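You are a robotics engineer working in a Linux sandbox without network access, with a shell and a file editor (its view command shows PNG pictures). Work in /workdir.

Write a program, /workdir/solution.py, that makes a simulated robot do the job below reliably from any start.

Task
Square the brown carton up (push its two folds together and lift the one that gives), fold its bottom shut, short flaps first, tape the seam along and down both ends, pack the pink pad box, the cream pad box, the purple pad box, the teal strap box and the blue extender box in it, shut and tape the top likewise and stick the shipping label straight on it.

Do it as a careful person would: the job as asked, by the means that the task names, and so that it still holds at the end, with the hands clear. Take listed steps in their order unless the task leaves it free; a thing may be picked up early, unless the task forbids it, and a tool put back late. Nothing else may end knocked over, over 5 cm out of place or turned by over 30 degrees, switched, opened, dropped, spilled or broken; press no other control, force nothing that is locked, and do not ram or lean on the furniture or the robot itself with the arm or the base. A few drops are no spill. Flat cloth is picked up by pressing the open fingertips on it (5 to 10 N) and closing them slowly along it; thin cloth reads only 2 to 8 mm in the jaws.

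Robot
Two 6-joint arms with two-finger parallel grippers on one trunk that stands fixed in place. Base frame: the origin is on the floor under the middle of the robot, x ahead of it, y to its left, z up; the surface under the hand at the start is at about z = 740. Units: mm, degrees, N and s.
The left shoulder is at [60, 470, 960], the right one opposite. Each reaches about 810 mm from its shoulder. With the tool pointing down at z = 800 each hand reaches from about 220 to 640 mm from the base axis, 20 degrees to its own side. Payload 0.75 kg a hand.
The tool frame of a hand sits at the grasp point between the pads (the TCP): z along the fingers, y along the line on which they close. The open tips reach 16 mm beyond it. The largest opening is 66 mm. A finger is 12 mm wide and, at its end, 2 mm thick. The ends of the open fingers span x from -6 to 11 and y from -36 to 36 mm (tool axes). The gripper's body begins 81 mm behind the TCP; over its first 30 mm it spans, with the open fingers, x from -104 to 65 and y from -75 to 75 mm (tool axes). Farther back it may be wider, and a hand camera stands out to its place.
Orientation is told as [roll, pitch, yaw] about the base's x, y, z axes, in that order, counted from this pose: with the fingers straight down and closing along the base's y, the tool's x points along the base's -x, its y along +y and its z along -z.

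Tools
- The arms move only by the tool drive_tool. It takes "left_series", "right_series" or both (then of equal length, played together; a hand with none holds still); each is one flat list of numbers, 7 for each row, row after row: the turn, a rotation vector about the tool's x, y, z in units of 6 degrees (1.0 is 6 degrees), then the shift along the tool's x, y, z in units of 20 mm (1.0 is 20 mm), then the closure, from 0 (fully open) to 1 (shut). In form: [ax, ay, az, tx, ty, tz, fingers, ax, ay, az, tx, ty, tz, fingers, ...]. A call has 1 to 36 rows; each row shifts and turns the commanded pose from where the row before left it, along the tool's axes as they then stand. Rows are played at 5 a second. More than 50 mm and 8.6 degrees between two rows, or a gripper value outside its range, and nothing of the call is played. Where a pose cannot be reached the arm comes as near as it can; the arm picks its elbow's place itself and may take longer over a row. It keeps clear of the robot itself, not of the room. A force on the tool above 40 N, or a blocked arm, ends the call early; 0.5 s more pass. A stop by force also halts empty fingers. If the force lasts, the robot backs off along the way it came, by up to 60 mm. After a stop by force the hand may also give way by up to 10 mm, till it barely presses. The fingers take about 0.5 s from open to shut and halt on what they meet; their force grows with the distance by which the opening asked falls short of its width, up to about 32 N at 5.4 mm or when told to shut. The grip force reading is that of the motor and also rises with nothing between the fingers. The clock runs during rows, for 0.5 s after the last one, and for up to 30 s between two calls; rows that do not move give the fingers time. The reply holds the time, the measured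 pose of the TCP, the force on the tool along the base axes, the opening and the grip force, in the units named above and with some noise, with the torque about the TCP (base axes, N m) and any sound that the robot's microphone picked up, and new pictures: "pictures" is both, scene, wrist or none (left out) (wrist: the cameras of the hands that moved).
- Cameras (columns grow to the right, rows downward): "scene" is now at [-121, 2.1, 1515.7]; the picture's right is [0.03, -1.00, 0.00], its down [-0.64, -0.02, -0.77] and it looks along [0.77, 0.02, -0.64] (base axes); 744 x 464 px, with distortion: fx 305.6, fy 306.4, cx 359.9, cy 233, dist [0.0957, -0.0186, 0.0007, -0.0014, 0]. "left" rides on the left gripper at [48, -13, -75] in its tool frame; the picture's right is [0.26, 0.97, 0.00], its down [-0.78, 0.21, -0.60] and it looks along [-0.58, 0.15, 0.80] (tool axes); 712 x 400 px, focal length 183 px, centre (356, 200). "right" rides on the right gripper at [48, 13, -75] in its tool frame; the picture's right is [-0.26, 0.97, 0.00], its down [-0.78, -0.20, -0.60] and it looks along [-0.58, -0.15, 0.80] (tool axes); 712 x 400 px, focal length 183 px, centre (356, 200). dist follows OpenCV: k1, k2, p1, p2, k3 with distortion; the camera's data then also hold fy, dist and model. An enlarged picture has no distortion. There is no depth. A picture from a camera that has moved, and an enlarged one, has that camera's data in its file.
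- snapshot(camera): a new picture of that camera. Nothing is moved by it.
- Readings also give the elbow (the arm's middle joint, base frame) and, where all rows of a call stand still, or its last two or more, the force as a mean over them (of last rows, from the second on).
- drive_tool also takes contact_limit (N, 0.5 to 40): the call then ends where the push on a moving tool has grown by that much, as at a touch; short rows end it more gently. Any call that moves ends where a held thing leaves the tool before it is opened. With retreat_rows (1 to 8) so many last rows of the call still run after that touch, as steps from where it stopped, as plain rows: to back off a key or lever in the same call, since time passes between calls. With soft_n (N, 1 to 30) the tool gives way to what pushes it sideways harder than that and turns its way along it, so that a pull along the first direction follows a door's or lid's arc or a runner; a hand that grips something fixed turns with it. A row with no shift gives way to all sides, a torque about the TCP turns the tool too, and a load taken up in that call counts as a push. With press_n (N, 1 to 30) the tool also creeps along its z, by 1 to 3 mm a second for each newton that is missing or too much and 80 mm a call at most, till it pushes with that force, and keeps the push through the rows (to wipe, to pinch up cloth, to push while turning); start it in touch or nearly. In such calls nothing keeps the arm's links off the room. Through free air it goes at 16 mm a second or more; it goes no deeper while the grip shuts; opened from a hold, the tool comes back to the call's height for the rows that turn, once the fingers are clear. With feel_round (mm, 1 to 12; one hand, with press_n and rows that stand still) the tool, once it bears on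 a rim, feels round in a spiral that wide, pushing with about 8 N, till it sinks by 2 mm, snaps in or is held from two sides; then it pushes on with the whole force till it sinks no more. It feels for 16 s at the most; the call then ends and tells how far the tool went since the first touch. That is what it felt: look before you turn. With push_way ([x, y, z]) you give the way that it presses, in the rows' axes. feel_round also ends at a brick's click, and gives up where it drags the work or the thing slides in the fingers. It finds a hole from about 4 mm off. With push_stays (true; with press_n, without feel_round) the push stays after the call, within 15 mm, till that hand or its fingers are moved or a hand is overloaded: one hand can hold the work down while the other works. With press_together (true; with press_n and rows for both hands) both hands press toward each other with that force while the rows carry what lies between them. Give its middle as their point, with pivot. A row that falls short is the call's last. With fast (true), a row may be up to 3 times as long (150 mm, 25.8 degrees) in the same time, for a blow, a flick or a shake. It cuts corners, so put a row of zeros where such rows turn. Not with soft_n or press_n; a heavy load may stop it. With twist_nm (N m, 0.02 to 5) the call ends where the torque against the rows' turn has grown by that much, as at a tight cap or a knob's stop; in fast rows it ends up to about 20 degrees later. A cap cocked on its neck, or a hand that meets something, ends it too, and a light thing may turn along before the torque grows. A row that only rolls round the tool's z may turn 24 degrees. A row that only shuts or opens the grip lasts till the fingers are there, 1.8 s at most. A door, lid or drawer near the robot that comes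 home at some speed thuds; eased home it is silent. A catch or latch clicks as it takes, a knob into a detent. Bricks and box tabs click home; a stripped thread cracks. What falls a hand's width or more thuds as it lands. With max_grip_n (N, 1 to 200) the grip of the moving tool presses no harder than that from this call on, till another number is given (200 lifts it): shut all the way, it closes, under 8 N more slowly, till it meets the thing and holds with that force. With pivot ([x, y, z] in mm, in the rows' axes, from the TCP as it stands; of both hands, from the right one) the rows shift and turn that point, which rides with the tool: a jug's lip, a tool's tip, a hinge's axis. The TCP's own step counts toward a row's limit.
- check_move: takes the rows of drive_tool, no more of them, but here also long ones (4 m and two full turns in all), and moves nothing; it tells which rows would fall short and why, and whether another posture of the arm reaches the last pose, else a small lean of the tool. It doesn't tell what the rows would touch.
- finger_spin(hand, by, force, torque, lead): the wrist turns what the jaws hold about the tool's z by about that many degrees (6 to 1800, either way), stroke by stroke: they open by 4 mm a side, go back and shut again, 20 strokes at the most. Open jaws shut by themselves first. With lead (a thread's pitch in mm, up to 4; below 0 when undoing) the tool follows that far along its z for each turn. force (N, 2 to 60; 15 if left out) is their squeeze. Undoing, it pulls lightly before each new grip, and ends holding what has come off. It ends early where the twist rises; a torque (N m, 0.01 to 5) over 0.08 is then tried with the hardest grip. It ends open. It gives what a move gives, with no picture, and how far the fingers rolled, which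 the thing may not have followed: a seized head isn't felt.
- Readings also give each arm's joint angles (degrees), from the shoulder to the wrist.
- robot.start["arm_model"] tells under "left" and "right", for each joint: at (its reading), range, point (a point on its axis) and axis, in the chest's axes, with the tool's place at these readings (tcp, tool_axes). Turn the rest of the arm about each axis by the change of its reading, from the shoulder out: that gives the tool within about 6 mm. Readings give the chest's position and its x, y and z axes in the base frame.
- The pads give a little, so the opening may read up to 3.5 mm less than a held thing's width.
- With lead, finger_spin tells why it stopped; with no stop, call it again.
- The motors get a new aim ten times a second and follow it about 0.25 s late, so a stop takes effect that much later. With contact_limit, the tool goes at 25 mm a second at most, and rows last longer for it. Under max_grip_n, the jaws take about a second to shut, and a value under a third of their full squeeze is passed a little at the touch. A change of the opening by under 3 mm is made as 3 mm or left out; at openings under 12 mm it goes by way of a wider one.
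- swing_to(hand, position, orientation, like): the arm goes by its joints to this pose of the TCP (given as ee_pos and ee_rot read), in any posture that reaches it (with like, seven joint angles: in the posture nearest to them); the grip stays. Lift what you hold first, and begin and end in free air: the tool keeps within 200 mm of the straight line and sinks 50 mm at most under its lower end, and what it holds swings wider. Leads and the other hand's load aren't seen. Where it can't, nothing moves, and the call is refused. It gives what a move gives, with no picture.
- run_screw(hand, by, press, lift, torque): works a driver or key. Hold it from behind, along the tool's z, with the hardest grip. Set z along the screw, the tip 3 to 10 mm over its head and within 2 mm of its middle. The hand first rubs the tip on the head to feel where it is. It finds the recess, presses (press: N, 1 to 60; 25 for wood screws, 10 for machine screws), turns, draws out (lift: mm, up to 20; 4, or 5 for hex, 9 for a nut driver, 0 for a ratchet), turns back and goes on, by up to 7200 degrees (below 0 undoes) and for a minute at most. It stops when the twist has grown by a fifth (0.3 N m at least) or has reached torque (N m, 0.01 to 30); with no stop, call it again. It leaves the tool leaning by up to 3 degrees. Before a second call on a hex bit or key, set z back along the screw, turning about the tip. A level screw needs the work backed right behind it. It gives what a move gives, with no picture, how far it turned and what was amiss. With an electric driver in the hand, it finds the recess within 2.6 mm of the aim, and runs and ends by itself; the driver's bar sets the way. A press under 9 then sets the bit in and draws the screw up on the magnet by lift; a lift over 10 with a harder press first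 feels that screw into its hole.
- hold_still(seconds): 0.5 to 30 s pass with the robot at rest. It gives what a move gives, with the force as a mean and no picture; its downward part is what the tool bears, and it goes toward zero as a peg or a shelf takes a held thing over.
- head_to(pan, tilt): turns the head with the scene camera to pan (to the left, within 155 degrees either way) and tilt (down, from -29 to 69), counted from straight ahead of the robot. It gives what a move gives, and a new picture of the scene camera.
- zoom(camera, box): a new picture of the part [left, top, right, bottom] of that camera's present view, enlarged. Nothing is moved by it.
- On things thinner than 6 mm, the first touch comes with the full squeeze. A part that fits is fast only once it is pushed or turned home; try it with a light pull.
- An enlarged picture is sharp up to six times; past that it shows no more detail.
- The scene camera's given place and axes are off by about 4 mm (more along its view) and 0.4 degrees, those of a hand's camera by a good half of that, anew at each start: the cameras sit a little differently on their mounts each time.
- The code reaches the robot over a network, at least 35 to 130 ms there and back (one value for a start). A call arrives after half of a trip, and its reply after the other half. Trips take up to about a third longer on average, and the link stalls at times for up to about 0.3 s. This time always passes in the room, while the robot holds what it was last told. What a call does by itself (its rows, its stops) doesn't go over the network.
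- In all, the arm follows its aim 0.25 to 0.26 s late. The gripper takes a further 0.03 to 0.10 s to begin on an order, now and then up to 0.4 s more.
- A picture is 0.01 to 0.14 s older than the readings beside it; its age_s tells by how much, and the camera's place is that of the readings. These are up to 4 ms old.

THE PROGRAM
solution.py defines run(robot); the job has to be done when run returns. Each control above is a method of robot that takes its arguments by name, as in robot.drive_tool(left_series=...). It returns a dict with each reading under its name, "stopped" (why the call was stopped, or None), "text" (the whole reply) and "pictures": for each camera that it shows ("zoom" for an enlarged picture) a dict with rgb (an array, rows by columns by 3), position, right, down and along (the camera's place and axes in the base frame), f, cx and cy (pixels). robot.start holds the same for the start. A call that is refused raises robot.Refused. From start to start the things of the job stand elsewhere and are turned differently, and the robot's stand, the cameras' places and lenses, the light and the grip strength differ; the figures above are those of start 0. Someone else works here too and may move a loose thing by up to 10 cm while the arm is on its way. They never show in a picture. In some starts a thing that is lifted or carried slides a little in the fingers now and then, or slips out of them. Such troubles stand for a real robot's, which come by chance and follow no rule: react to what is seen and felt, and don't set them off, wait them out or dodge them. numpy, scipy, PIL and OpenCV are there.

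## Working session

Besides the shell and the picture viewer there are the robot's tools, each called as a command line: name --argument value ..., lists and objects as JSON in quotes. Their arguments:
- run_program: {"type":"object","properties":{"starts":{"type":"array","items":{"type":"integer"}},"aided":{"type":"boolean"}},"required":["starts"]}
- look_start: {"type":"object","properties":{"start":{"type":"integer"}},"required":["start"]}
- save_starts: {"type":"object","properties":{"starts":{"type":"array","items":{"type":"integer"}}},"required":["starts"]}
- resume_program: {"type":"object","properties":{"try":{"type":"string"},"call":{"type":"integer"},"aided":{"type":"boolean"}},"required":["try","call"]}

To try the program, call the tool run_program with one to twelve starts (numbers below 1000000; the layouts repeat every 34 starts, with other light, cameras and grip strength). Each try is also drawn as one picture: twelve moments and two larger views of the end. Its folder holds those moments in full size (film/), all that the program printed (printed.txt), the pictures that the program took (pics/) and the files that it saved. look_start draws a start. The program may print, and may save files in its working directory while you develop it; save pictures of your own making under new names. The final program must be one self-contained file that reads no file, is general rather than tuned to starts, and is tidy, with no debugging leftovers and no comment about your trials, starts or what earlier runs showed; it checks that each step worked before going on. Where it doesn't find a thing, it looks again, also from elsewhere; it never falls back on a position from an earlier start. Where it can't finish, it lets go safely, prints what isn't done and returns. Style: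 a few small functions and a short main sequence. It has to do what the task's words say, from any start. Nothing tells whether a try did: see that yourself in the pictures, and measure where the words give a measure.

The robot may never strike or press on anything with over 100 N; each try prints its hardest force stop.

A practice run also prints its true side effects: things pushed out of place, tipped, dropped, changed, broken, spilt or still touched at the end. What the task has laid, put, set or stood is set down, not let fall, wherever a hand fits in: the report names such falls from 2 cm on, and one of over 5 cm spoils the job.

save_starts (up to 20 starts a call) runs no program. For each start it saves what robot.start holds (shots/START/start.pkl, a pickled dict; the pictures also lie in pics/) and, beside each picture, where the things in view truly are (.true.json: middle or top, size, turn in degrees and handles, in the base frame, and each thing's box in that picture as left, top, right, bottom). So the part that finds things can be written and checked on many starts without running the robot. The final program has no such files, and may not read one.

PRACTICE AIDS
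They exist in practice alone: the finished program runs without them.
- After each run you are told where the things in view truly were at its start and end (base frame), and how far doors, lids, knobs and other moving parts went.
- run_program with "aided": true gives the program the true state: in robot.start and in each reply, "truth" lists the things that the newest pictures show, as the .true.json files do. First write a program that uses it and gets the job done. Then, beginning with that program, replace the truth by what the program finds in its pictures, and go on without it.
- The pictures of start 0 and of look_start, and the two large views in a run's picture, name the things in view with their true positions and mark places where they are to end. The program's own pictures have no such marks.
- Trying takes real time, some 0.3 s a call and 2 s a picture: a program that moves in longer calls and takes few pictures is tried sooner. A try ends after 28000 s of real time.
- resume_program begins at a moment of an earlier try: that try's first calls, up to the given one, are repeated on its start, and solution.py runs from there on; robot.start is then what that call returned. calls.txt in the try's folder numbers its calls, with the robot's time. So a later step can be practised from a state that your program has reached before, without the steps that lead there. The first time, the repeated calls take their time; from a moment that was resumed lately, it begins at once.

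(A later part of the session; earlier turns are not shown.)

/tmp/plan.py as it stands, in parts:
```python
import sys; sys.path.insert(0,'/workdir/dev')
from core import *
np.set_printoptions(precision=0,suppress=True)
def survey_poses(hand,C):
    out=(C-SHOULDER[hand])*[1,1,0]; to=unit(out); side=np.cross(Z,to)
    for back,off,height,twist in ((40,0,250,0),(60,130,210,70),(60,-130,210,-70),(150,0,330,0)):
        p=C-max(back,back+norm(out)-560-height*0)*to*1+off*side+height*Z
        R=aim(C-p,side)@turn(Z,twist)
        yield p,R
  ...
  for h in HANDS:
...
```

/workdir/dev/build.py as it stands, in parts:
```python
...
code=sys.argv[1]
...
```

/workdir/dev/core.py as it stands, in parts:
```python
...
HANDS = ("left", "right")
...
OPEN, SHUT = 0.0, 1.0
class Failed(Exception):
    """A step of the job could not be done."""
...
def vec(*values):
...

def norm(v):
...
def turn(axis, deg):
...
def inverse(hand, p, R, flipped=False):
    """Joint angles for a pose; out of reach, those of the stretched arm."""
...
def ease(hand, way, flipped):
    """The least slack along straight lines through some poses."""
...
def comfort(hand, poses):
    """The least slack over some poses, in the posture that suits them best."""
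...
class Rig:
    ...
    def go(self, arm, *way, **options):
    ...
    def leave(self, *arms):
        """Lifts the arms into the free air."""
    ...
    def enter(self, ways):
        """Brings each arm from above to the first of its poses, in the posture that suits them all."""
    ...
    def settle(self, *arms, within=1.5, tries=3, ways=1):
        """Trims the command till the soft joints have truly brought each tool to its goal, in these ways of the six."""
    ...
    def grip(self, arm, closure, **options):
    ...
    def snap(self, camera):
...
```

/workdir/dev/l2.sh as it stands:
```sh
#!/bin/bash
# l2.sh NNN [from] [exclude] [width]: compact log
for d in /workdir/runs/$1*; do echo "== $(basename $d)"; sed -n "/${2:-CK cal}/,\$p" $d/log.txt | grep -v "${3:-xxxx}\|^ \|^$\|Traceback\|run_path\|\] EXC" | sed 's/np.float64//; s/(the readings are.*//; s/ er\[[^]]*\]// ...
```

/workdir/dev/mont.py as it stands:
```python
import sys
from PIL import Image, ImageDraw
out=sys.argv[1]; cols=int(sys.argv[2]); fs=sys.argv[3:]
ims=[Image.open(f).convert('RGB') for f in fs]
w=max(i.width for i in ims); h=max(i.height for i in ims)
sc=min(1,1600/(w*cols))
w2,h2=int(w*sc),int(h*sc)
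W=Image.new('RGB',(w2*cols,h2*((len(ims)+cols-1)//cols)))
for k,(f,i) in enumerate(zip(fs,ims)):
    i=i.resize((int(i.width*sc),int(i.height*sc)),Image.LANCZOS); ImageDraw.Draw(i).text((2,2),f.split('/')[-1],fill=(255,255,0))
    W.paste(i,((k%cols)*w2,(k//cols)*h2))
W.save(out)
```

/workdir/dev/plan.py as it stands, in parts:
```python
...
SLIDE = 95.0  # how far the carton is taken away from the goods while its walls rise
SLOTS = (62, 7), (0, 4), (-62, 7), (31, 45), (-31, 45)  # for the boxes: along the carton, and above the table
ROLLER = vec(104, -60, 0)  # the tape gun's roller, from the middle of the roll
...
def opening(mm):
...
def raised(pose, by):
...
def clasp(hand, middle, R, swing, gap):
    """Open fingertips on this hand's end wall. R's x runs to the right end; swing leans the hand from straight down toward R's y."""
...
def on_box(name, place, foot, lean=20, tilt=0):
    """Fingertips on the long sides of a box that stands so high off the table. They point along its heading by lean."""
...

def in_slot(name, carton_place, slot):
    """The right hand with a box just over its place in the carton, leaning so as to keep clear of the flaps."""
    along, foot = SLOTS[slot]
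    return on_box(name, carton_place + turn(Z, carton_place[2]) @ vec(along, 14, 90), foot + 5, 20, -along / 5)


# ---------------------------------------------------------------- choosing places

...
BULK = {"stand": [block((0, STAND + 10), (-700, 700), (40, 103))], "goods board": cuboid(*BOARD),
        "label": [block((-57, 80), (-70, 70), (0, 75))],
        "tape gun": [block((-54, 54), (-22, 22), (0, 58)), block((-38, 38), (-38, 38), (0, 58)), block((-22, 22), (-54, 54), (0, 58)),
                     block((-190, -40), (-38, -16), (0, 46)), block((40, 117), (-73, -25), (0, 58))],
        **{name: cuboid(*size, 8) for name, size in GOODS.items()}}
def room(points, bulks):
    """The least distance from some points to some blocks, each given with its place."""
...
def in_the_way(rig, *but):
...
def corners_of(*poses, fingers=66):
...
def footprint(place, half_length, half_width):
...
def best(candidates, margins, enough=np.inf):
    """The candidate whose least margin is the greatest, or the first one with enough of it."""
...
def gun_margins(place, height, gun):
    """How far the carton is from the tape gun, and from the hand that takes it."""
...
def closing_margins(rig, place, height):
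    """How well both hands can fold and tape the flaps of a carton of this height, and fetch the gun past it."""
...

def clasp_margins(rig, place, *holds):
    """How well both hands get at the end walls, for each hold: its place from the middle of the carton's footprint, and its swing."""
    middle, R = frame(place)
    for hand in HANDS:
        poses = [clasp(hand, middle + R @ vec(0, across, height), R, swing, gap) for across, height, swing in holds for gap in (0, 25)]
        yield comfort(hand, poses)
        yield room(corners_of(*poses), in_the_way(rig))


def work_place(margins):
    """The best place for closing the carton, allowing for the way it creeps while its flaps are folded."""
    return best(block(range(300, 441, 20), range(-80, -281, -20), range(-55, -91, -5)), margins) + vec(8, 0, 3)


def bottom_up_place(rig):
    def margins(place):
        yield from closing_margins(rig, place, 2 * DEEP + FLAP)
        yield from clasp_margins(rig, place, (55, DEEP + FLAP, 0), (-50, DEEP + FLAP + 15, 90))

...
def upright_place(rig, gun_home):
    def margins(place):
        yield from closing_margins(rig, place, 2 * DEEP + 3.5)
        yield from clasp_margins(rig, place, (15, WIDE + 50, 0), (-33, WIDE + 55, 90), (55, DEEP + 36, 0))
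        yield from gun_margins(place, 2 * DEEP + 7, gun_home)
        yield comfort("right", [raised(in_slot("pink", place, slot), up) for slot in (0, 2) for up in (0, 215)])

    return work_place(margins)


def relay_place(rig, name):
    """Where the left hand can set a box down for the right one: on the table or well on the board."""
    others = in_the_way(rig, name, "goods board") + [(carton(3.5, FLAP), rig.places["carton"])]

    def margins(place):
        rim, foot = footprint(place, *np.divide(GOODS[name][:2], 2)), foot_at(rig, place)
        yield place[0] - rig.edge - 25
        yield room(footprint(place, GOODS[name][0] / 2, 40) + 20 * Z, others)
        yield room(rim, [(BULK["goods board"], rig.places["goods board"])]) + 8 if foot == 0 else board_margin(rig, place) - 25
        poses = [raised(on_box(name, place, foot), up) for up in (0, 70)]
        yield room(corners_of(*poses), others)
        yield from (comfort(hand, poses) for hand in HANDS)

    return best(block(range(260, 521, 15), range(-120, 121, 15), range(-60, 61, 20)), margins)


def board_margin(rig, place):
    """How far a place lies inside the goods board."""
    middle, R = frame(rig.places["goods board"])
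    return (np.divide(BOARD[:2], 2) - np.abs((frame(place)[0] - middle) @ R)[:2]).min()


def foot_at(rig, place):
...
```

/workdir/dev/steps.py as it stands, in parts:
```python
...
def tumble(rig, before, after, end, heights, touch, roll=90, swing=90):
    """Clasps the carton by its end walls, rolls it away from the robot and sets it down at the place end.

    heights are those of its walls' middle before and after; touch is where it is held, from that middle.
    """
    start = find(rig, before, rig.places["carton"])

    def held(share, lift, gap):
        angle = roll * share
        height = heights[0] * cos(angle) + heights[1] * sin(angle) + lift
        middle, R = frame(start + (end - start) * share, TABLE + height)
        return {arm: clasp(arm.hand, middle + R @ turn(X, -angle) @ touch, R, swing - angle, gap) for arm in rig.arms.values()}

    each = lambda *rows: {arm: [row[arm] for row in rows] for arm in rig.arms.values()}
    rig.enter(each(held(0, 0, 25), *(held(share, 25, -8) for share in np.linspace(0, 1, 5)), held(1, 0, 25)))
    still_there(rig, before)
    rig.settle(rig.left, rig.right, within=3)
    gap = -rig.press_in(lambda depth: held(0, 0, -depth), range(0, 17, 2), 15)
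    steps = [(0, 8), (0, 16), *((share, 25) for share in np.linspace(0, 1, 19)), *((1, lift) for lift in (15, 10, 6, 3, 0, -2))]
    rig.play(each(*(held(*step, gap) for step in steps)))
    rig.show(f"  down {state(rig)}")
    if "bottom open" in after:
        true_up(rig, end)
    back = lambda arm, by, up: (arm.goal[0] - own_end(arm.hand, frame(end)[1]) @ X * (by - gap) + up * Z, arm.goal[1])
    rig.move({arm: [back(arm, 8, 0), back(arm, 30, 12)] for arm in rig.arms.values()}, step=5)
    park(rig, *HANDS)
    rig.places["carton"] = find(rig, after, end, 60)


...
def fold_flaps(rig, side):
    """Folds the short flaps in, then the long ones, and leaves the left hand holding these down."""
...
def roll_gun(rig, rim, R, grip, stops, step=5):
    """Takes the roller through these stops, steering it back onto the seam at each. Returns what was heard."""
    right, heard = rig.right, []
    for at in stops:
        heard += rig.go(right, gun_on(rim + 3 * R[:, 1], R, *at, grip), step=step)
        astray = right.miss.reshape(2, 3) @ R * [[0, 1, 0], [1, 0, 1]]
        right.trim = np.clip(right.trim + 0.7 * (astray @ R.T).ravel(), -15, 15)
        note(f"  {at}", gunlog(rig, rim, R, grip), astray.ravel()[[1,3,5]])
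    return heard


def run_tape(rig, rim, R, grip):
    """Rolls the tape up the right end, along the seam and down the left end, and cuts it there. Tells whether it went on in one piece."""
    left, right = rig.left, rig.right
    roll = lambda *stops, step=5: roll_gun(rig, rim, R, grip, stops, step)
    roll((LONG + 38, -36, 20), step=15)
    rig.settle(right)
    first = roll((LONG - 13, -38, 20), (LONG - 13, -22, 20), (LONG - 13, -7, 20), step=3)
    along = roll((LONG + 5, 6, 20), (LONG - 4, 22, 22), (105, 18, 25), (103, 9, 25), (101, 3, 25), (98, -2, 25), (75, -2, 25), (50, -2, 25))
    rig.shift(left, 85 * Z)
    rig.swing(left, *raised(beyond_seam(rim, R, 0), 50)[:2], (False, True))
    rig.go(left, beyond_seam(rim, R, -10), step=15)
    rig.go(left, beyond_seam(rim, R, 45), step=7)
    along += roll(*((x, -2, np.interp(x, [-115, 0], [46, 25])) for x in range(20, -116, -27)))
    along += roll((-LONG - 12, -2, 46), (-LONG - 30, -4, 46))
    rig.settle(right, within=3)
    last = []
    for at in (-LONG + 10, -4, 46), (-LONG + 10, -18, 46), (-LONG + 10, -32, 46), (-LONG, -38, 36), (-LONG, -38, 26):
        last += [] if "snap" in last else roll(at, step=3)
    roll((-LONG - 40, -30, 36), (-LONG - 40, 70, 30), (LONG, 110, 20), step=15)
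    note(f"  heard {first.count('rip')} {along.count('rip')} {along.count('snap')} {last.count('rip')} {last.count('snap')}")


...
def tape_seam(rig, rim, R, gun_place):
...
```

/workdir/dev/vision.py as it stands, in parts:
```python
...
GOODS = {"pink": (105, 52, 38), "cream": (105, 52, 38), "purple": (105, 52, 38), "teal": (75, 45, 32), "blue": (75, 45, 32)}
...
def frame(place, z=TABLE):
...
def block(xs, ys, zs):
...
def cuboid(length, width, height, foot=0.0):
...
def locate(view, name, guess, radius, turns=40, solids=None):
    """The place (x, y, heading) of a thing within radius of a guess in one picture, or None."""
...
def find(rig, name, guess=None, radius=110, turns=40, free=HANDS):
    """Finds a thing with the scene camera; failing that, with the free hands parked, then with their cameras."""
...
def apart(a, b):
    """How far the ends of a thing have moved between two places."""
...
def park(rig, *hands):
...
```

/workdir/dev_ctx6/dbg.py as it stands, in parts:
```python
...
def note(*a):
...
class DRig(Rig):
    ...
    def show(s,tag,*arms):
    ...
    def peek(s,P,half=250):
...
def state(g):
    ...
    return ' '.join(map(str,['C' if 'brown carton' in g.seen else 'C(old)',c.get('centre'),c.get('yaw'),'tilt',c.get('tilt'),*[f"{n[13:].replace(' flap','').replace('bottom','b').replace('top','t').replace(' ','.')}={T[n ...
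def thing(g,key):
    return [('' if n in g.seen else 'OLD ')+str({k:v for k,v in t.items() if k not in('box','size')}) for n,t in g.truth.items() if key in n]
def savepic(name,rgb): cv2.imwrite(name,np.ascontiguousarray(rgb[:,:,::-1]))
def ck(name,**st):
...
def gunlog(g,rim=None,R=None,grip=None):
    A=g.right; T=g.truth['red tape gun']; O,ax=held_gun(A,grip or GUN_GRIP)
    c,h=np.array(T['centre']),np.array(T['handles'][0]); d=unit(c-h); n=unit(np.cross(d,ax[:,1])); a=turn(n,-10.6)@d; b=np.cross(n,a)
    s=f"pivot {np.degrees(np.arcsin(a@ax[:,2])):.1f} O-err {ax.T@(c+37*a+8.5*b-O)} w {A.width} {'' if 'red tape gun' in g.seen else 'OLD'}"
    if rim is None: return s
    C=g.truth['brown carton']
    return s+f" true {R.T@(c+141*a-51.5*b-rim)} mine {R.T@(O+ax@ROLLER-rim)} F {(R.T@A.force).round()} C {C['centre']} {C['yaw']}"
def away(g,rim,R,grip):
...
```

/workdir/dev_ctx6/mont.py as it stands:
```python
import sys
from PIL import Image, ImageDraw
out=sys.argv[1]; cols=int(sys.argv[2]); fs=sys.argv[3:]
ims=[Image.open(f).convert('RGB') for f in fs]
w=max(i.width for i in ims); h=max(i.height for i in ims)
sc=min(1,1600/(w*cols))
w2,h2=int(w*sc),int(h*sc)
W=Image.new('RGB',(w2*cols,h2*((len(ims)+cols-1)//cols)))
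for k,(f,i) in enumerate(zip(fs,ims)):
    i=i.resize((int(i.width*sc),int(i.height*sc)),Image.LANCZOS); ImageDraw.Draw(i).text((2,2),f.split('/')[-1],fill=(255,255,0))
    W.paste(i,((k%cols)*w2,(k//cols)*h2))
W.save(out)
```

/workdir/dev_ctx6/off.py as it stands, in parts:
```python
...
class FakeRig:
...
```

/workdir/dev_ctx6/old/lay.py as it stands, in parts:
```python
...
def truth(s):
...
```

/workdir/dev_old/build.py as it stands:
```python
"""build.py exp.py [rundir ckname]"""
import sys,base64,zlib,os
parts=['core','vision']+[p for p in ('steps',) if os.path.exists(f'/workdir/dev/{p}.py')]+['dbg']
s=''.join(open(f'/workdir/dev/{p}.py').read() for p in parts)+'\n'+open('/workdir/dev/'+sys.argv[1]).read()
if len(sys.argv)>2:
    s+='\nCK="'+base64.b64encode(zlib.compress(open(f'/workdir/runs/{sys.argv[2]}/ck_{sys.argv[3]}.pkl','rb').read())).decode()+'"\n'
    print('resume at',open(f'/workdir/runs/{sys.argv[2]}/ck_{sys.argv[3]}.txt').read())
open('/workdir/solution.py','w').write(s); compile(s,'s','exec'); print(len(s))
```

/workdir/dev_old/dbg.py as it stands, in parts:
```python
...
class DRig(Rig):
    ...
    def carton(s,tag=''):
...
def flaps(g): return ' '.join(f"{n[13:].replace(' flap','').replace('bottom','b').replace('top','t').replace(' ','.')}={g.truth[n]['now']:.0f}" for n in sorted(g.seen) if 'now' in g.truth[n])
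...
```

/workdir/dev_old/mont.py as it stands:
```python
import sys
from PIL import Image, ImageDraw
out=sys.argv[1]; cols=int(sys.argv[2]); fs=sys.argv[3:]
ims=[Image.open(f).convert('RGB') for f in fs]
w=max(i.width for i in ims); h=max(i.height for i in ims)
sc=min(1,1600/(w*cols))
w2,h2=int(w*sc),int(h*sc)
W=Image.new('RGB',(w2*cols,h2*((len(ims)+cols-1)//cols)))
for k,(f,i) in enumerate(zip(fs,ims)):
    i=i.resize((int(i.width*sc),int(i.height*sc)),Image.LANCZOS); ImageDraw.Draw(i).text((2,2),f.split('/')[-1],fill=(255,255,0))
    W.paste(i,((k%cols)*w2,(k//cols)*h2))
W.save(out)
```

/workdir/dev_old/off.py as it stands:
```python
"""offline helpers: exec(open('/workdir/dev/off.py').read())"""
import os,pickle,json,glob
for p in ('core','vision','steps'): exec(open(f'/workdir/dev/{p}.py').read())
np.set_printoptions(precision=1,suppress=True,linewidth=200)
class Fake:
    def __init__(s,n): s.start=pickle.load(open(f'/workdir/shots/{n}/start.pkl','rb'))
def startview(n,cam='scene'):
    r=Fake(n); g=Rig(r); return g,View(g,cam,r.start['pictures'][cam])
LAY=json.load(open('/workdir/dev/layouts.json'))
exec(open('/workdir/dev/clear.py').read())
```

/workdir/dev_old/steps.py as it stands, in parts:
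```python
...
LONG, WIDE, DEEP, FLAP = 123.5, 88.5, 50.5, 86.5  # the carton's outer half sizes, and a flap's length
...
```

View /workdir/view/a.png

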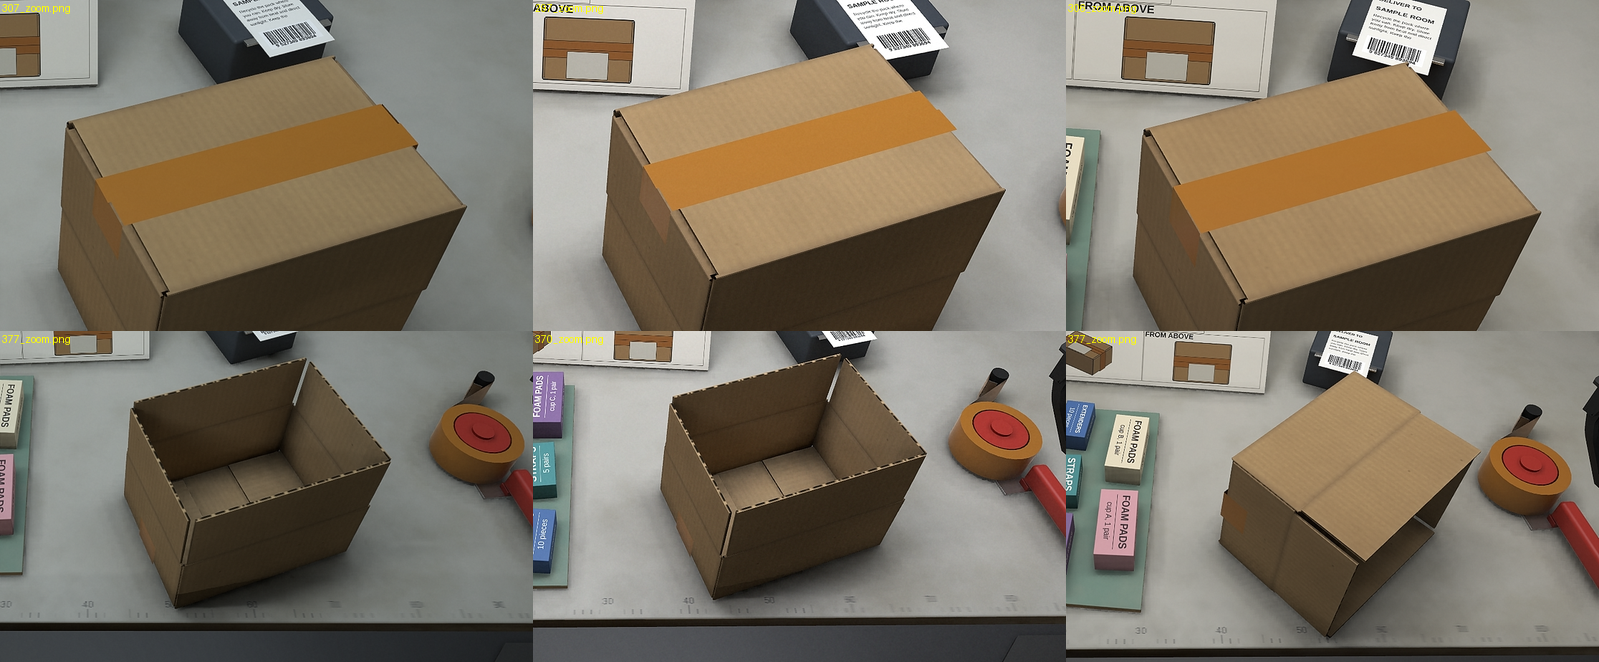

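```bash
cd /workdir && python3 - <<'E'
p='dev/plan.py'; s=open(p).read()
old=s[s.index("def clasp_margins("):s.index("def work_place(")]
new='''def clasp_margins(rig, place, before, after):
    """How well both hands get at the end walls, and turn with them, between two holds: each across the carton and above the table."""
    middle, R = frame(place)
    for hand in HANDS:
        poses = [clasp(hand, middle + R @ vec(0, across, height + up), R, swing, gap)
                 for (across, height), swing, gap, up in ((before, 90, 25, 0), (after, 0, -8, 0), (after, 0, 8, 0), (after, 0, 20, 35))]
        yield room(corners_of(*poses), in_the_way(rig))
        yield max(ease(hand, poses, flipped) for flipped in (False, True))


'''
s=s.replace(old,new)
s=s.replace("yield from clasp_margins(rig, place, (55, DEEP + FLAP, 0), (-50, DEEP + FLAP + 15, 90))","yield from clasp_margins(rig, place, (-50, DEEP + FLAP + 15), (55, DEEP + FLAP))")
s=s.replace("        yield from clasp_margins(rig, place, (15, WIDE + 50, 0), (-33, WIDE + 55, 90), (55, DEEP + 36, 0))\n","")
s=s.replace("for up in (0, 215)])\n","for up in (0, 215)])\n        yield from clasp_margins(rig, place, (-34, WIDE + 55), (55, DEEP + 37))\n")
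open(p,'w').write(s)
p='dev/steps.py'; s=open(p).read()
s=s.replace("[back(arm, 8, 0), back(arm, 30, 12)]","[back(arm, 8, 0), back(arm, 20, 35)]")
s=s.replace("held(1, 0, 25)))","held(1, 0, 8)))")
open(p,'w').write(s)
E
cat > /tmp/pl.py <<'E'
exec(open('/workdir/dev/off.py').read())
import sys,time
for n in range(int(sys.argv[1]),34,2):
    g=FakeRig(n); home=g.places['tape gun'].copy(); L=[]; note=lambda s:L.append(s[7:]); t=time.time()
    bottom_up_place(g); g.places['tape gun']=vec(480,min(home[1],-560),5); p=upright_place(g,home)-vec(8,0,3)
    m=[*closing_margins(g,p,104.5),*gun_margins(p,108,home),comfort("right", [raised(in_slot("pink", p, slot), up) for slot in (0, 2) for up in (0, 215)]),*clasp_margins(g,p,(-34,WIDE+55),(55,DEEP+37))]
    print(n,*L,'lim',np.argmin(m),'%.0fs'%(time.time()-t),flush=True)
E
(python3 /tmp/pl.py 0 > /tmp/p0 & python3 /tmp/pl.py 1 > /tmp/p1; wait); sort -n /tmp/p0 /tmp/p1 | sed 's/\.//g; s/  */ /g' | paste - - 
```

```text
0 2 [ 360 -220 -75] 6 [ 360 -200 -75] lim 12 5s	1 -2 [ 400 -160 -65] 3 [ 380 -180 -70] lim 10 4s
2 2 [ 360 -220 -75] 2 [ 340 -220 -80] lim 4 5s	3 1 [ 380 -220 -75] 5 [ 380 -200 -75] lim 15 3s
4 2 [ 360 -220 -75] 6 [ 360 -200 -75] lim 12 4s	5 2 [ 360 -220 -75] 6 [ 360 -200 -75] lim 12 4s
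6 2 [ 360 -220 -75] 6 [ 360 -200 -75] lim 12 4s	7 2 [ 360 -220 -75] 2 [ 340 -220 -80] lim 4 4s
8 2 [ 360 -220 -75] 6 [ 360 -200 -75] lim 12 3s	9 1 [ 380 -220 -75] 5 [ 380 -200 -75] lim 15 3s
10 1 [ 380 -220 -75] 2 [ 380 -200 -75] lim 12 3s	11 1 [ 380 -220 -75] 5 [ 380 -200 -75] lim 15 3s
12 2 [ 360 -220 -75] 6 [ 360 -200 -75] lim 12 3s	13 2 [ 360 -220 -75] 6 [ 360 -200 -75] lim 12 4s
14 1 [ 360 -220 -75] 6 [ 360 -200 -75] lim 12 3s	15 2 [ 360 -220 -75] 2 [ 300 -220 -85] lim 3 4s
16 -2 [ 400 -160 -65] 3 [ 380 -180 -70] lim 15 3s	17 2 [ 360 -220 -75] 6 [ 360 -200 -75] lim 12 4s
18 2 [ 360 -220 -75] 6 [ 360 -200 -75] lim 12 4s	19 1 [ 380 -220 -75] 5 [ 380 -200 -75] lim 15 3s
20 2 [ 360 -220 -75] 6 [ 360 -200 -75] lim 12 4s	21 2 [ 360 -220 -75] -2 [ 340 -260 -75] lim 12 4s
22 2 [ 360 -220 -75] 6 [ 360 -200 -75] lim 12 4s	23 1 [ 380 -220 -75] 5 [ 380 -200 -75] lim 15 3s
24 -2 [ 400 -200 -70] 3 [ 360 -200 -75] lim 10 3s	25 -0 [ 380 -200 -70] 6 [ 360 -200 -75] lim 12 4s
26 2 [ 360 -220 -75] 6 [ 360 -200 -75] lim 12 5s	27 1 [ 380 -220 -75] 1 [ 360 -220 -75] lim 0 3s
28 -2 [ 400 -160 -65] 1 [ 400 -140 -65] lim 15 4s	29 2 [ 360 -220 -75] 6 [ 360 -200 -75] lim 12 4s
30 2 [ 360 -220 -75] 6 [ 360 -200 -75] lim 12 4s	31 -2 [ 400 -160 -65] 2 [ 400 -180 -70] lim 15 5s
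32 2 [ 360 -220 -75] 6 [ 360 -200 -75] lim 12 3s	33 1 [ 380 -220 -75] 5 [ 380 -200 -75] lim 15 3s
```

```bash
cd /workdir && cat > /tmp/a.py <<'E'
exec(open('/workdir/dev/off.py').read())
for place in ([400,-200,-70],[360,-220,-75]):
  middle,R=frame(np.array(place,float))
  for hand in HANDS:
    for f in (0,1):
      print(place,hand,f,*[inverse(hand,*clasp(hand, middle + R @ vec(0, across, height + up), R, swing, gap)[:2],f).round() for (across, height), swing, gap, up in (((-50,152), 90, 25, 0), ((0,145),45,0,0),((55,137), 0, -8, 0),((55,88),0,0,0))])
E
python3 /tmp/a.py | sed 's/\.//g; s/  */ /g'
```

```text
[400, -200, -70] left 0 [-68 39 112 174 61 -87] [ -60 40 105 -173 50 -139] [ -51 43 98 -153 47 163] [ -50 50 97 -155 52 167]
[400, -200, -70] left 1 [-68 39 112 -6 -61 93] [-60 40 105 7 -50 41] [-51 43 98 27 -47 -17] [-50 50 97 25 -52 -13]
[400, -200, -70] right 0 [-14 42 106 67 104 120] [ -7 44 97 69 100 172] [ -3 53 77 70 102 -133] [ -3 60 73 69 102 -137]
[400, -200, -70] right 1 [ -14 42 106 -113 -104 -60] [ -7 44 97 -111 -100 -8] [ -3 53 77 -110 -102 47] [ -3 60 73 -111 -102 43]
[360, -220, -75] left 0 [-70 39 112 178 61 -89] [ -62 41 104 -170 50 -141] [ -53 44 96 -149 47 161] [ -53 51 95 -151 52 164]
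[360, -220, -75] left 1 [-70 39 112 -2 -61 91] [-62 41 104 10 -50 39] [-53 44 96 31 -47 -19] [-53 51 95 29 -52 -16]
[360, -220, -75] right 0 [-21 36 121 63 101 111] [-13 37 113 68 97 163] [ -7 44 96 68 98 -143] [ -8 52 93 67 97 -148]
[360, -220, -75] right 1 [ -21 36 121 -117 -101 -69] [ -13 37 113 -112 -97 -17] [ -7 44 96 -112 -98 37] [ -8 52 93 -113 -97 32]
```

```bash
cd /workdir && python3 - <<'E'
p='dev/plan.py'; s=open(p).read()
s=s.replace("yield max(ease(hand, poses, flipped) for flipped in (False, True))","yield max(ease(hand, poses, flipped) for flipped in (False, True)) + 5")
old=s[s.index("def in_slot("):s.index("# ---------------------------------------------------------------- choosing")]
new='''def in_slot(name, carton_place, up=0.0):
    """The right hand with a box so far over its place in the carton, leaning so as to keep clear of the flaps."""
    along, foot = SLOTS[name]
    place = carton_place + turn(Z, carton_place[2]) @ vec(along, np.interp(up, [20, 80], [12, 18]), 90)
    return on_box(name, place, foot + up + abs(along) / 12, 20, -along / 5)


'''
s=s.replace(old,new)
s=s.replace('SLOTS = (62, 7), (0, 4), (-62, 7), (31, 45), (-31, 45)  # for the boxes: along the carton, and above the table',
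 'SLOTS = {"pink": (62, 7), "cream": (0, 4), "purple": (-62, 7), "teal": (31, 45), "blue": (-31, 45)}  # along the carton, and above the table')
s=s.replace('[raised(in_slot("pink", place, slot), up) for slot in (0, 2) for up in (0, 215)]','[in_slot(name, place, up) for name in ("pink", "purple") for up in (0, 215)]')
old=s[s.index("def relay_place("):s.index("def board_margin(")]
new='''def grasp_margins(rig, hand, name, place, lean):
    """How well a hand gets at a box that stands at this place."""
    pose = on_box(name, place, foot_at(rig, place), lean)
    yield room(corners_of(pose), in_the_way(rig, name, "goods board") + [(carton(3.5, FLAP), rig.places["carton"])]) + 5
    yield comfort(hand, [pose, raised(pose, 70)])


def grasp_choice(rig, hand, name, leans):
    """A box's place, headed away from the end that suits a hand best, the lean for it and how well that does."""
    margins = lambda choice: grasp_margins(rig, hand, name, *choice)
    choice = best([(rig.places[name] + end * Z, lean) for lean in leans for end in (0, 180)], margins, 10)
    return (*choice, min(margins(choice)))


def relay_place(rig, name, lean):
    """Where the left hand can set a box down for the right one: on the table or well on the board."""
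    others = in_the_way(rig, name, "goods board") + [(carton(3.5, FLAP), rig.places["carton"])]

    def margins(place):
        rim = footprint(place, *np.divide(GOODS[name][:2], 2))
        yield place[0] - rig.edge - 25
        yield room(footprint(place, GOODS[name][0] / 2, 40) + 20 * Z, others)
        yield board_margin(rig, place) - 25 if foot_at(rig, place) else room(rim, [(BULK["goods board"], rig.places["goods board"])]) + 8
        yield from grasp_margins(rig, "right", name, place, 20)
        yield from grasp_margins(rig, "left", name, place, lean)

    return best(block(range(260, 521, 15), range(-120, 121, 15), range(-60, 61, 20)), margins)


'''
s=s.replace(old,new); open(p,'w').write(s)

p='dev/steps.py'; s=open(p).read()
old=s[s.index("    roll((LONG + 38, -36, 20), step=15)"):s.index("    along = roll((LONG + 5")]
new='''    for x in LONG - vec(20, 30, 38):
        roll((LONG + 38, -36, 20), step=15)
        rig.settle(right)
        first = roll((x, -38, 20), (x, -20, 20), step=3)
        if "rip" in first:
            break
        roll((LONG + 38, -20, 20), step=15)
    first += roll((x, -7, 20), step=3)
'''
s=s.replace(old,new)
s=s.replace("(-LONG + 10, -4, 46), (-LONG + 10, -18, 46), (-LONG + 10, -32, 46)","(-LONG + 13, -4, 46), (-LONG + 13, -18, 46), (-LONG + 13, -32, 46)")
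s=s.replace('''        note(f"  {at}", gunlog(rig, rim, R, grip), astray.ravel()[[1,3,5]])''','''        note(f"  roll {vec(*at).round()}", gunlog(rig, rim, R, grip))''')
s+='''

# ---------------------------------------------------------------- packing

def check_held(arm, name):
    if abs(arm.width - GOODS[name][1]) > 6:
        raise Failed(f"the {name} box is not in the hand")


def take_box(rig, arm, name, place, lean):
    """Takes a box by its long sides, after a last look from the hand."""
    foot = foot_at(rig, place)
    pose = on_box(name, place, foot, lean)
    rig.enter({arm: [(*raised(pose, 90), OPEN), pose]})
    seen = locate(rig.snap(arm.hand), name, place, 25, 8, cuboid(*GOODS[name], foot))
    note("  seen", seen, thing(rig, name))
    if seen is None or apart(seen, place) > 25:
        raise Failed(f"the {name} box has been moved")
    pose = on_box(name, seen, foot, lean)
    rig.go(arm, raised(pose, 25), step=15)
    rig.settle(arm)
    rig.go(arm, pose, step=6)
    rig.settle(arm, within=2.5, tries=1)
    rig.show("  at box", arm)
    rig.grip(arm, SHUT, max_grip_n=14)
    check_held(arm, name)
    rig.go(arm, raised(pose, 60), step=10)
    rig.leave(arm)
    check_held(arm, name)


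def put_box(rig, arm, name, above, high):
    """Takes the held box down through the poses above(height), from high up, and lets it go."""
    rig.enter({arm: [above(high), above(0)]})
    rig.settle(arm)
    check_held(arm, name)
    rig.go(arm, *(above(up) for up in (80, 15) if up < high), step=12)
    rig.settle(arm, within=2.5, tries=1)
    rig.go(arm, above(0), step=4)
    rig.show(f"  put {thing(rig, name)} {state(rig)}", arm)
    check_held(arm, name)
    rig.grip(arm, opening(GOODS[name][1] + 9), max_grip_n=200)
    rig.go(arm, *(above(up) for up in (20, 80, high) if up <= high), step=12)


def pack(rig, name):
    """Puts a box in the carton with the right hand; the left one first brings it within its reach."""
    find(rig, name)
    place, lean, margin = grasp_choice(rig, "right", name, [20])
    if margin < 5:
        place, lean, _ = grasp_choice(rig, "left", name, [20, 30, 10, 40])
        spot = relay_place(rig, name, lean)
        take_box(rig, rig.left, name, place, lean)
        put_box(rig, rig.left, name, lambda up: on_box(name, spot, foot_at(rig, spot) + up, lean), 80)
        park(rig, "left")
        place = find(rig, name, spot, 40, 16)
    take_box(rig, rig.right, name, place, 20)
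    carton_place = find(rig, "carton with its top open", rig.places["carton"], free=())
    rig.places["carton"] = carton_place
    put_box(rig, rig.right, name, lambda up: in_slot(name, carton_place, up), 215)
    del rig.places[name]
    rig.snap("right")
    note("  packed", thing(rig, name), state(rig))
    park(rig, "right")
'''
open(p,'w').write(s)
p='dev/dbg.py'; s=open(p).read()
old=s[s.index("def thing("):s.index("def savepic")]
new='''def thing(g,key):
    return ' '.join(('' if n in g.seen else 'OLD ')+f"{t['centre']} yaw {t.get('yaw')} tilt {t.get('tilt')}" for n,t in g.truth.items() if key in n)
'''
s=s.replace(old,new)
s=s.replace('''return s+f" true {R.T@(c+141*a-51.5*b-rim)} mine {R.T@(O+ax@ROLLER-rim)} F {(R.T@A.force).round()} C {C['centre']} {C['yaw']}"''','''return f"w {A.width} true {(R.T@(c+141*a-51.5*b-rim)).round()} mine {(R.T@(O+ax@ROLLER-rim)).round()} F {norm(A.force):.0f} C {C['centre'][:2]} {C['yaw']}"''')
open(p,'w').write(s)
E
cat > /tmp/pl.py <<'E'
exec(open('/workdir/dev/off.py').read())
import sys,time
for n in range(int(sys.argv[1]),34,2):
    g=FakeRig(n); home=g.places['tape gun'].copy(); L=[]; note=lambda s:L.append(s[7:]); t=time.time()
    bottom_up_place(g); g.places['tape gun']=vec(480,min(home[1],-560),5); g.places['carton']=upright_place(g,home); note=lambda s:None
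    o=''
    for name in GOODS:
        mr=grasp_choice(g,'right',name,[20])[2]; pl,lean,m=grasp_choice(g,'left',name,[20,30,10,40]); K=[]; note=lambda s:K.append(s.split()[1]); sp=relay_place(g,name,lean); note=lambda s:None
        o+=f" {'R' if mr>=5 else ''}{lean}:{m:.0f}/{K[0]}"; del g.places[name]
    print(n,*L,o,sp,flush=True)
E
time (python3 /tmp/pl.py 0 > /tmp/p0 & python3 /tmp/pl.py 1 > /tmp/p1; wait); sort -n /tmp/p0 /tmp/p1 | sed 's/\.//g; s/  */ /g; s/\[ /[/g'
```

```text
0 4 [380 -220 -75] 6 [360 -200 -75] 20:26/24 10:24/25 20:23/24 20:23/23 20:14/23 [305 45 40]
1 -0 [400 -160 -65] 3 [380 -180 -70] 20:20/24 10:19/24 20:30/24 20:20/23 20:13/23 [305 45 40]
2 6 [380 -220 -75] 2 [340 -220 -80] 20:27/22 20:25/22 20:14/22 20:29/23 R20:24/25 [305 0 0]
3 6 [380 -220 -75] 6 [400 -180 -70] 20:26/22 20:22/22 30:13/22 20:27/21 20:28/21 [335 30 20]
4 6 [380 -220 -75] 6 [360 -200 -75] 20:20/24 20:18/24 20:18/24 20:13/23 20:18/23 [305 45 40]
5 6 [380 -220 -75] 6 [360 -200 -75] 20:21/24 20:19/24 20:25/24 20:18/23 20:22/23 [305 30 20]
6 6 [380 -220 -75] 6 [360 -200 -75] 20:23/24 20:14/24 20:28/24 20:26/23 20:21/23 [305 45 40]
7 6 [380 -220 -75] 3 [400 -220 -70] 20:26/24 20:34/24 40:10/19 20:19/23 R20:27/23 [305 -30 -20]
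8 5 [380 -220 -75] 6 [360 -200 -75] 20:27/23 20:12/23 20:16/23 20:25/22 20:13/22 [320 30 20]
9 6 [380 -220 -75] 6 [400 -140 -65] 20:27/16 20:12/16 20:20/16 20:26/16 20:17/16 [335 60 20]
10 6 [380 -220 -75] 3 [400 -220 -70] 20:21/22 20:27/22 40:9/22 20:21/22 20:33/22 [350 0 0]
11 6 [380 -220 -75] 6 [380 -180 -70] 20:27/20 20:12/20 20:20/20 20:26/20 20:17/20 [335 30 20]
12 6 [380 -220 -75] 6 [360 -200 -75] 20:27/23 20:30/23 20:13/23 20:26/23 20:34/23 [305 45 40]
13 6 [380 -220 -75] 6 [360 -200 -75] 20:26/24 20:16/24 20:24/24 20:30/23 20:23/23 [305 45 40]
14 3 [380 -200 -70] 6 [360 -200 -75] 20:22/24 30:10/23 20:28/24 20:23/23 20:16/23 [305 45 40]
15 6 [380 -220 -75] 3 [380 -240 -70] R20:18/22 20:16/22 20:31/22 20:17/23 20:20/23 [305 -45 -40]
16 1 [400 -180 -65] 6 [380 -180 -70] 20:14/24 20:23/24 30:10/23 20:11/23 20:23/23 [305 45 40]
17 5 [380 -220 -75] 6 [360 -200 -75] 20:27/24 20:22/24 20:27/24 20:34/23 20:31/23 [305 45 40]
18 6 [380 -220 -75] 6 [360 -200 -75] 20:25/24 20:23/24 20:17/24 20:17/23 20:23/23 [305 45 40]
19 6 [380 -220 -75] 6 [380 -180 -70] 20:25/20 20:30/20 20:15/20 20:15/20 20:29/20 [335 30 20]
20 6 [380 -220 -75] 6 [360 -200 -75] 20:27/24 20:21/24 20:20/24 20:33/23 20:29/23 [305 45 40]
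21 6 [380 -220 -75] -2 [360 -260 -70] R20:25/19 40:12/16 20:26/23 20:26/22 30:14/19 [320 -60 -20]
22 6 [380 -220 -75] 6 [360 -200 -75] 20:26/24 20:14/24 20:24/24 20:28/23 20:21/23 [305 45 40]
23 6 [380 -220 -75] 6 [400 -140 -65] 20:19/16 20:23/16 40:10/16 20:23/16 20:27/16 [335 60 20]
24 1 [400 -180 -65] 6 [380 -180 -70] 20:11/24 20:24/24 10:15/24 20:12/23 20:26/23 [305 45 40]
25 1 [400 -180 -65] 6 [360 -200 -75] 20:26/24 20:14/24 20:24/24 20:28/23 20:21/23 [305 45 40]
26 6 [380 -220 -75] 6 [360 -200 -75] 20:27/24 20:20/24 20:18/24 20:33/23 20:27/23 [305 30 20]
27 6 [380 -220 -75] 5 [380 -220 -70] 20:20/21 20:27/21 40:8/21 20:20/21 20:33/21 [335 -15 -20]
28 -1 [400 -160 -65] 6 [400 -140 -65] 20:19/20 10:18/20 20:29/20 20:18/19 20:11/19 [305 75 60]
29 6 [380 -220 -75] 6 [360 -200 -75] 20:27/24 20:17/24 20:22/24 20:31/23 20:24/23 [305 45 40]
30 6 [380 -220 -75] 6 [360 -200 -75] 20:26/24 20:15/24 20:24/24 20:29/23 20:23/23 [305 45 40]
31 -0 [400 -160 -65] 6 [400 -140 -65] 20:26/20 20:14/20 20:24/20 20:28/19 20:21/19 [305 75 60]
32 6 [380 -220 -75] 6 [360 -200 -75] 20:27/17 20:25/17 30:15/16 20:27/17 20:33/20 [320 0 -20]
33 6 [380 -220 -75] 6 [400 -180 -70] 20:20/10 40:9/10 20:25/11 20:25/12 30:14/12 [335 0 -20]
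real	5m6.409s
user	8m51.613s
sys	0m0.304s
```

```bash
cd /workdir && sed -i 's/    return best(block(range(260, 521, 15), range(-120, 121, 15), range(-60, 61, 20)), margins)/    return best(sorted(block(range(260, 521, 15), range(-120, 121, 15), range(-60, 61, 20)), key=lambda place: norm(place - vec(310, 20, 20))), margins, 20)/' dev/plan.py && cat > dev/x5.py <<'E'
for name in GOODS:
    pack(g,name); ck(name)
g.peek(frame(g.places['carton'])[0]+80*Z,200)
rim,R=fold_flaps(g,'top'); ck('held2',rim=rim,R=R)
tape_seam(g,rim,R,g.home); ck('taped2'); g.peek(rim,200)
E
python3 dev/build.py x5.py 067_start5 upright
```

```text
resume 067_start5 at 334 499.9
```

resume_program --try "067_start5" --call 334 --aided true

```text
start 5: the program ran to its end; ended at 1049 s after 339 calls; force stops 0; side effects: none; picture: runs/068_start5/film.png
truly, at the start (base frame, mm): brown carton middle [427.0, -69.0, 742.0], turned -77.0 degrees; pink pad box middle [396.0, 121.0, 767.0], turned -177.0 degrees; brown carton inside top [383.0, -79.0, 828.0], turned -77.0 degrees; cream pad box middle [541.0, 123.0, 767.0], turned 178.0 degrees; purple pad box middle [350.0, 206.0, 767.0], turned -179.0 degrees; teal strap box middle [473.0, 208.0, 764.0], turned -176.0 degrees; blue extender box middle [584.0, 210.0, 764.0], turned 177.0 degrees; shipping label middle [717.0, -289.0, 815.0], turned -70.0 degrees; goods board middle [465.0, 165.0, 744.0], turned 91.0 degrees; brown carton back bottom flap middle [372.0, -256.0, 752.0], turned to 0.0 degrees (shut 90.0, open 0.0); brown carton back wall middle [464.0, -235.0, 752.0], turned to 178.0 degrees (shut 90.0, open 0.0); brown carton front bottom flap middle [335.0, -90.0, 742.0], turned to 0.0 degrees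 (shut 90.0, open 0.0); brown carton left bottom flap middle [331.0, -55.0, 749.0], turned to 0.0 degrees (shut 90.0, open 0.0); brown carton left wall middle [419.0, -35.0, 749.0], turned to 2.0 degrees (shut 90.0, open 0.0); brown carton back top flap middle [555.0, -215.0, 752.0], turned to 0.0 degrees (shut 90.0, open 0.0); brown carton front top flap middle [518.0, -49.0, 742.0], turned to 0.0 degrees (shut 90.0, open 0.0)
truly, at the end (base frame, mm): brown carton middle [446.0, -169.0, 792.0], turned -72.0 degrees; blue extender box middle [365.0, -163.0, 800.0], turned -161.0 degrees; shipping label middle [717.0, -289.0, 815.0], turned -70.0 degrees; brown carton back top flap middle [322.0, -208.0, 843.0], turned to 90.2 degrees (shut 90.0, open 0.0); brown carton right top flap middle [389.0, -270.0, 839.0], turned to 90.0 degrees (shut 90.0, open 0.0); brown carton back wall middle [281.0, -222.0, 792.0], turned to 89.4 degrees (shut 90.0, open 0.0); brown carton right wall middle [402.0, -311.0, 792.0], turned to 90.6 degrees (shut 90.0, open 0.0); brown carton front top flap middle [405.0, -182.0, 843.0], turned to 90.3 degrees (shut 90.0, open 0.0); brown carton left top flap middle [338.0, -121.0, 839.0], turned to 90.0 degrees (shut 90.0, open 0.0); red tape gun middle [479.0, -502.0, 769.0], turned 25.0 degrees
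truly, parts that move: brown carton back bottom flap turns from 90 (shut) to 0 (open) degrees: 0 at the start, 0 to 90.3 on the way, 90 at the end; brown carton back wall turns from 90 (shut) to 0 (open) degrees: 178 at the start, 45 to 178 on the way, 89.4 at the end; brown carton front bottom flap turns from 90 (shut) to 0 (open) degrees: 0 at the start, 0 to 90.3 on the way, 90 at the end; brown carton left bottom flap turns from 90 (shut) to 0 (open) degrees: 0 at the start, 0 to 93.9 on the way, 89.7 at the end; brown carton left wall turns from 90 (shut) to 0 (open) degrees: 2 at the start, 2 to 135 on the way, 90.6 at the end; brown carton back top flap turns from 90 (shut) to 0 (open) degrees: 0 at the start, -2.7 to 90.3 on the way, 90.2 at the end; brown carton front top flap turns from 90 (shut) to 0 (open) degrees: 0 at the start, -1.4 to 90.3 on the way, 90.3 at the end; brown carton left top flap turns from 90 (shut) to 0 (open) degrees: 0 at the start, -1.1 to 95.5 on the way, 90 at the end
```

```bash
cd /workdir; dev/l2.sh 068 "best" "locate\|best\|short\|rolled\|behind\|round\| far \| roll \|heard:" 210 | head -70
```

```text
== 068_start5
[338] seen [402.6 117.4 2.5] [396, 121, 767] yaw -177 tilt 0
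[344] at box L p[405.6 118. 785.3] e[0.4 0.4 0.3] F[3. -2. 5.] w65.9
[352] put [300, 16, 762] yaw -160 tilt 0 C [452, -170, 792] -71 tilt 90 back.b=90 back.wall=89 front.b=90 left.b=90 left.wall=91 L p[307.8 16.2 776.8] e[0.4 0.4 -0.3] F[0. 1. 4.] w50.3
[361] seen [304.4 13.8 19.9] [300, 16, 759] yaw -160 tilt 0
[363] at box R p[307.4 14.9 777.4] e[0.7 0.2 0.3] F[1. 4. 4.] w65.9
[372] put [399, -249, 773] yaw -161 tilt 13 C [452, -170, 792] -71 tilt 90 back.b=90 back.wall=89 front.b=90 left.b=90 right.b=90 right.wall=91 R p[404.5 -248.1 788.4] e[-1.2 2.2 -0.5] F[3. 3. 5.] w50.3
[375] packed [399, -252, 766] yaw -161 tilt 0 C [452, -170, 792] -71 tilt 90 back.wall=89 front.b=90 right.b=90 right.wall=91
[377] CK pink t=568.4 C [452, -170, 792] -71 tilt 90 back.b=90 back.wall=89 right.b=90 right.wall=91
[381] seen [547.6 118.8 -2.5] [541, 123, 767] yaw 178 tilt 0
[387] at box L p[550.2 119. 786.3] e[0.1 0.3 1.3] F[-15. 13. 4.] w65.9
[397] put [297, 15, 759] yaw -160 tilt 0 C [452, -170, 792] -71 tilt 90 back.b=90 back.wall=89 front.b=90 left.b=90 left.wall=91 L p[307. 16.1 778.7] e[-0.4 0.2 1.6] F[-3. 2. 6.] w50.7
[406] seen [302.7 12.4 19.6] [297, 15, 759] yaw -160 tilt 0
[408] at box R p[304.8 12.8 776.7] e[-0.3 -0.4 -0.3] F[0. 0. 5.] w65.9
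[418] put [380, -192, 766] yaw -161 tilt 0 C [452, -170, 792] -71 tilt 90 back.b=90 back.wall=89 front.b=90 left.b=90 left.wall=91 right.b=90 right.wall=91 R p[387.9 -193.9 781.3] e[0.7 0.6 0.3] F[2. 3. 6.] w50
[421] packed [381, -193, 763] yaw -161 tilt 0 C [452, -171, 792] -71 tilt 90 back.wall=89 front.b=90 left.wall=91 right.wall=91
[423] CK cream t=639.3 C [452, -171, 792] -71 tilt 90 back.b=90 back.wall=89 right.b=90 right.wall=91
[427] seen [357.2 203.2 0.5] [350, 206, 767] yaw -179 tilt 0
[430] at box L p[359.5 202.4 785. ] e[-0.2 -0.8 -0. ] F[1. -1. 5.] w65.5
[438] put [300, 14, 761] yaw -160 tilt 0 C [452, -171, 792] -71 tilt 90 back.b=90 back.wall=89 front.b=90 left.b=90 left.wall=91 L p[308.7 15.1 776.5] e[1.3 -0.7 -0.6] F[1. -3. 4.] w50.3
[447] seen [304.7 12.3 20. ] [300, 15, 759] yaw -160 tilt 0
[449] at box R p[309.1 12.4 777.8] e[2.1 -0.7 0.8] F[1. 5. 5.] w65.5
[459] put [359, -133, 775] yaw -162 tilt 13 C [452, -171, 792] -71 tilt 90 back.b=90 back.wall=89 front.b=90 left.b=90 left.wall=91 right.b=90 R p[369.2 -137.7 792.2] e[-0.5 2. 3.4] F[2. 0. 9.] w50.3
[462] packed [358, -133, 766] yaw -160 tilt 0 C [452, -171, 792] -71 tilt 90 back.wall=89 front.b=90 left.b=90 left.wall=91
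[464] CK purple t=705.4 C [452, -171, 792] -71 tilt 90 back.b=90 back.wall=89 right.b=90 right.wall=91
[468] seen [479.6 204.1 3.6] [472, 208, 764] yaw -176 tilt 0
[471] at box L p[481.6 202.9 778.1] e[-0.5 -1.3 -0.9] F[-0. 0. 5.] w65.5
[480] put [299, 16, 760] yaw -160 tilt 1 C [452, -171, 792] -71 tilt 90 back.b=90 back.wall=89 front.b=90 left.b=90 left.wall=91 L p[306.2 16.3 770.9] e[-1.2 0.4 -0.1] F[2. -1. 4.] w44
[490] seen [303.9 13.9 20.2] [299, 16, 756] yaw -160 tilt 0
[496] at box R p[306.2 14. 770.6] e[-0.1 -0.8 -0.5] F[2. 4. 5.] w65.9
[506] put [393, -221, 808] yaw -161 tilt 6 C [452, -171, 792] -71 tilt 90 back.b=90 back.wall=89 front.b=90 right.b=90 right.wall=91 R p[397.9 -222.3 819. ] e[0.8 1.1 0.5] F[2. 3. 6.] w44
[509] packed [393, -221, 800] yaw -161 tilt 5 C [452, -171, 792] -71 tilt 90 back.wall=89 left.wall=91 right.b=90 right.wall=91
[511] CK teal t=779.1 C [452, -171, 792] -71 tilt 90 back.b=90 back.wall=89 right.b=90 right.wall=91
[515] seen [591.3 205. -3.4] [584, 210, 764] yaw 177 tilt 0
[518] at box L p[593.9 204.8 778. ] e[0. 0. -1.] F[-1. 2. 4.] w65.9
[527] put [299, 14, 758] yaw -160 tilt 0 C [452, -171, 792] -71 tilt 90 back.b=90 back.wall=89 front.b=90 left.b=90 left.wall=91 L p[307.7 15.1 769.4] e[0.4 -0.8 -1.6] F[-1. -1. 5.] w44
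[537] seen [303.7 12.1 19.6] [299, 15, 756] yaw -160 tilt 0
[543] at box R p[306.1 10.1 770. ] e[-0. -2.8 -1. ] F[-5. -12. 3.] w65.9
[552] put [370, -163, 807] yaw -161 tilt 7 C [452, -171, 792] -71 tilt 90 back.b=90 back.wall=89 front.b=90 left.b=90 left.wall=91 R p[376.8 -166.2 818.7] e[-1.9 1.4 0.2] F[3. 3. 6.] w44
[555] packed [371, -164, 800] yaw -161 tilt 7 C [452, -171, 792] -71 tilt 90 back.wall=89 left.b=90 left.wall=91 right.wall=91
[557] CK blue t=851.6 C [452, -171, 792] -71 tilt 90 back.b=90 back.wall=89 right.b=90 right.wall=91
[599] held C [447, -177, 792] -73 tilt 90 back.b=90 back.t=90 back.wall=89 front.b=90 front.t=90 left.b=90 left.t=90 left.wall=91 L p[341.8 -143.9 855.5] e[6.5 -10.3 41. ] F[-3. 6. 17.] w65.9 R p[221.2 -399.7 1
[600] CK held2 t=931.9 C [447, -177, 792] -73 tilt 90 back.b=90 back.t=90 back.wall=89 front.b=90 front.t=90 left.b=90 left.t=90 left.wall=91
[615] lifted pivot -7.7 O-err [-0.6 5.9 -13.1] w 21.8 
[616] grip [-0.9 -0.8 2.1 1.1 -8. -0.2] 0.77
[621] grip [0.9 3.2 0.2 0.3 0.2 -1.1] 0.60
[621] CK gun t=959 C [447, -177, 792] -73 tilt 90 back.b=90 back.t=90 back.wall=89 front.t=90 left.b=90 left.t=90 left.wall=91
[656] heard 2 11 0 1 1
[664] grip [-6.3 -1.7 3.6 1.3 -2.5 0.2] 0.76
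[666] over pivot -8.2 O-err [6.3 3.8 -15.3] w 21.8 [475, -498, 794] yaw 26 tilt 1
[667] down pivot -8.2 O-err [6.8 3.7 -14.8] w 21.8 [478, -500, 770] yaw 27 tilt 1
[672] CK taped2 t=1048.4 C [446, -169, 792] -72 tilt 90 back.b=90 back.t=90 back.wall=89 front.t=90 left.t=90 right.b=90 right.t=90 right.wall=91
```

```bash
cd /workdir; ls runs/068_start5/pics/*right.png | tail -3; ls runs/068_start5/pics/*.png | tail -16 | sed 's/.*pics.//' | tr '\n' ' '; R=runs/068_start5/pics; python3 dev/mont.py view/a.png 2 $(ls $R/*right.png | sed -n '3p;$p' | tail -2) $(ls $R/*zoom.png | tail -12 | head -1) $(ls $R/*zoom.png | tail -1)
```

```text
runs/068_start5/pics/563_right.png
runs/068_start5/pics/592_right.png
runs/068_start5/pics/610_right.png
587_zoom.png 592_right.png 602_zoom.png 610_right.png 613_zoom.png 614_zoom.png 624_zoom.png 644_zoom.png 657_zoom.png 658_zoom.png 661_zoom.png 673_zoom.png 679_zoom.png 723_zoom.png 731_zoom.png 732_zoom.png 
```

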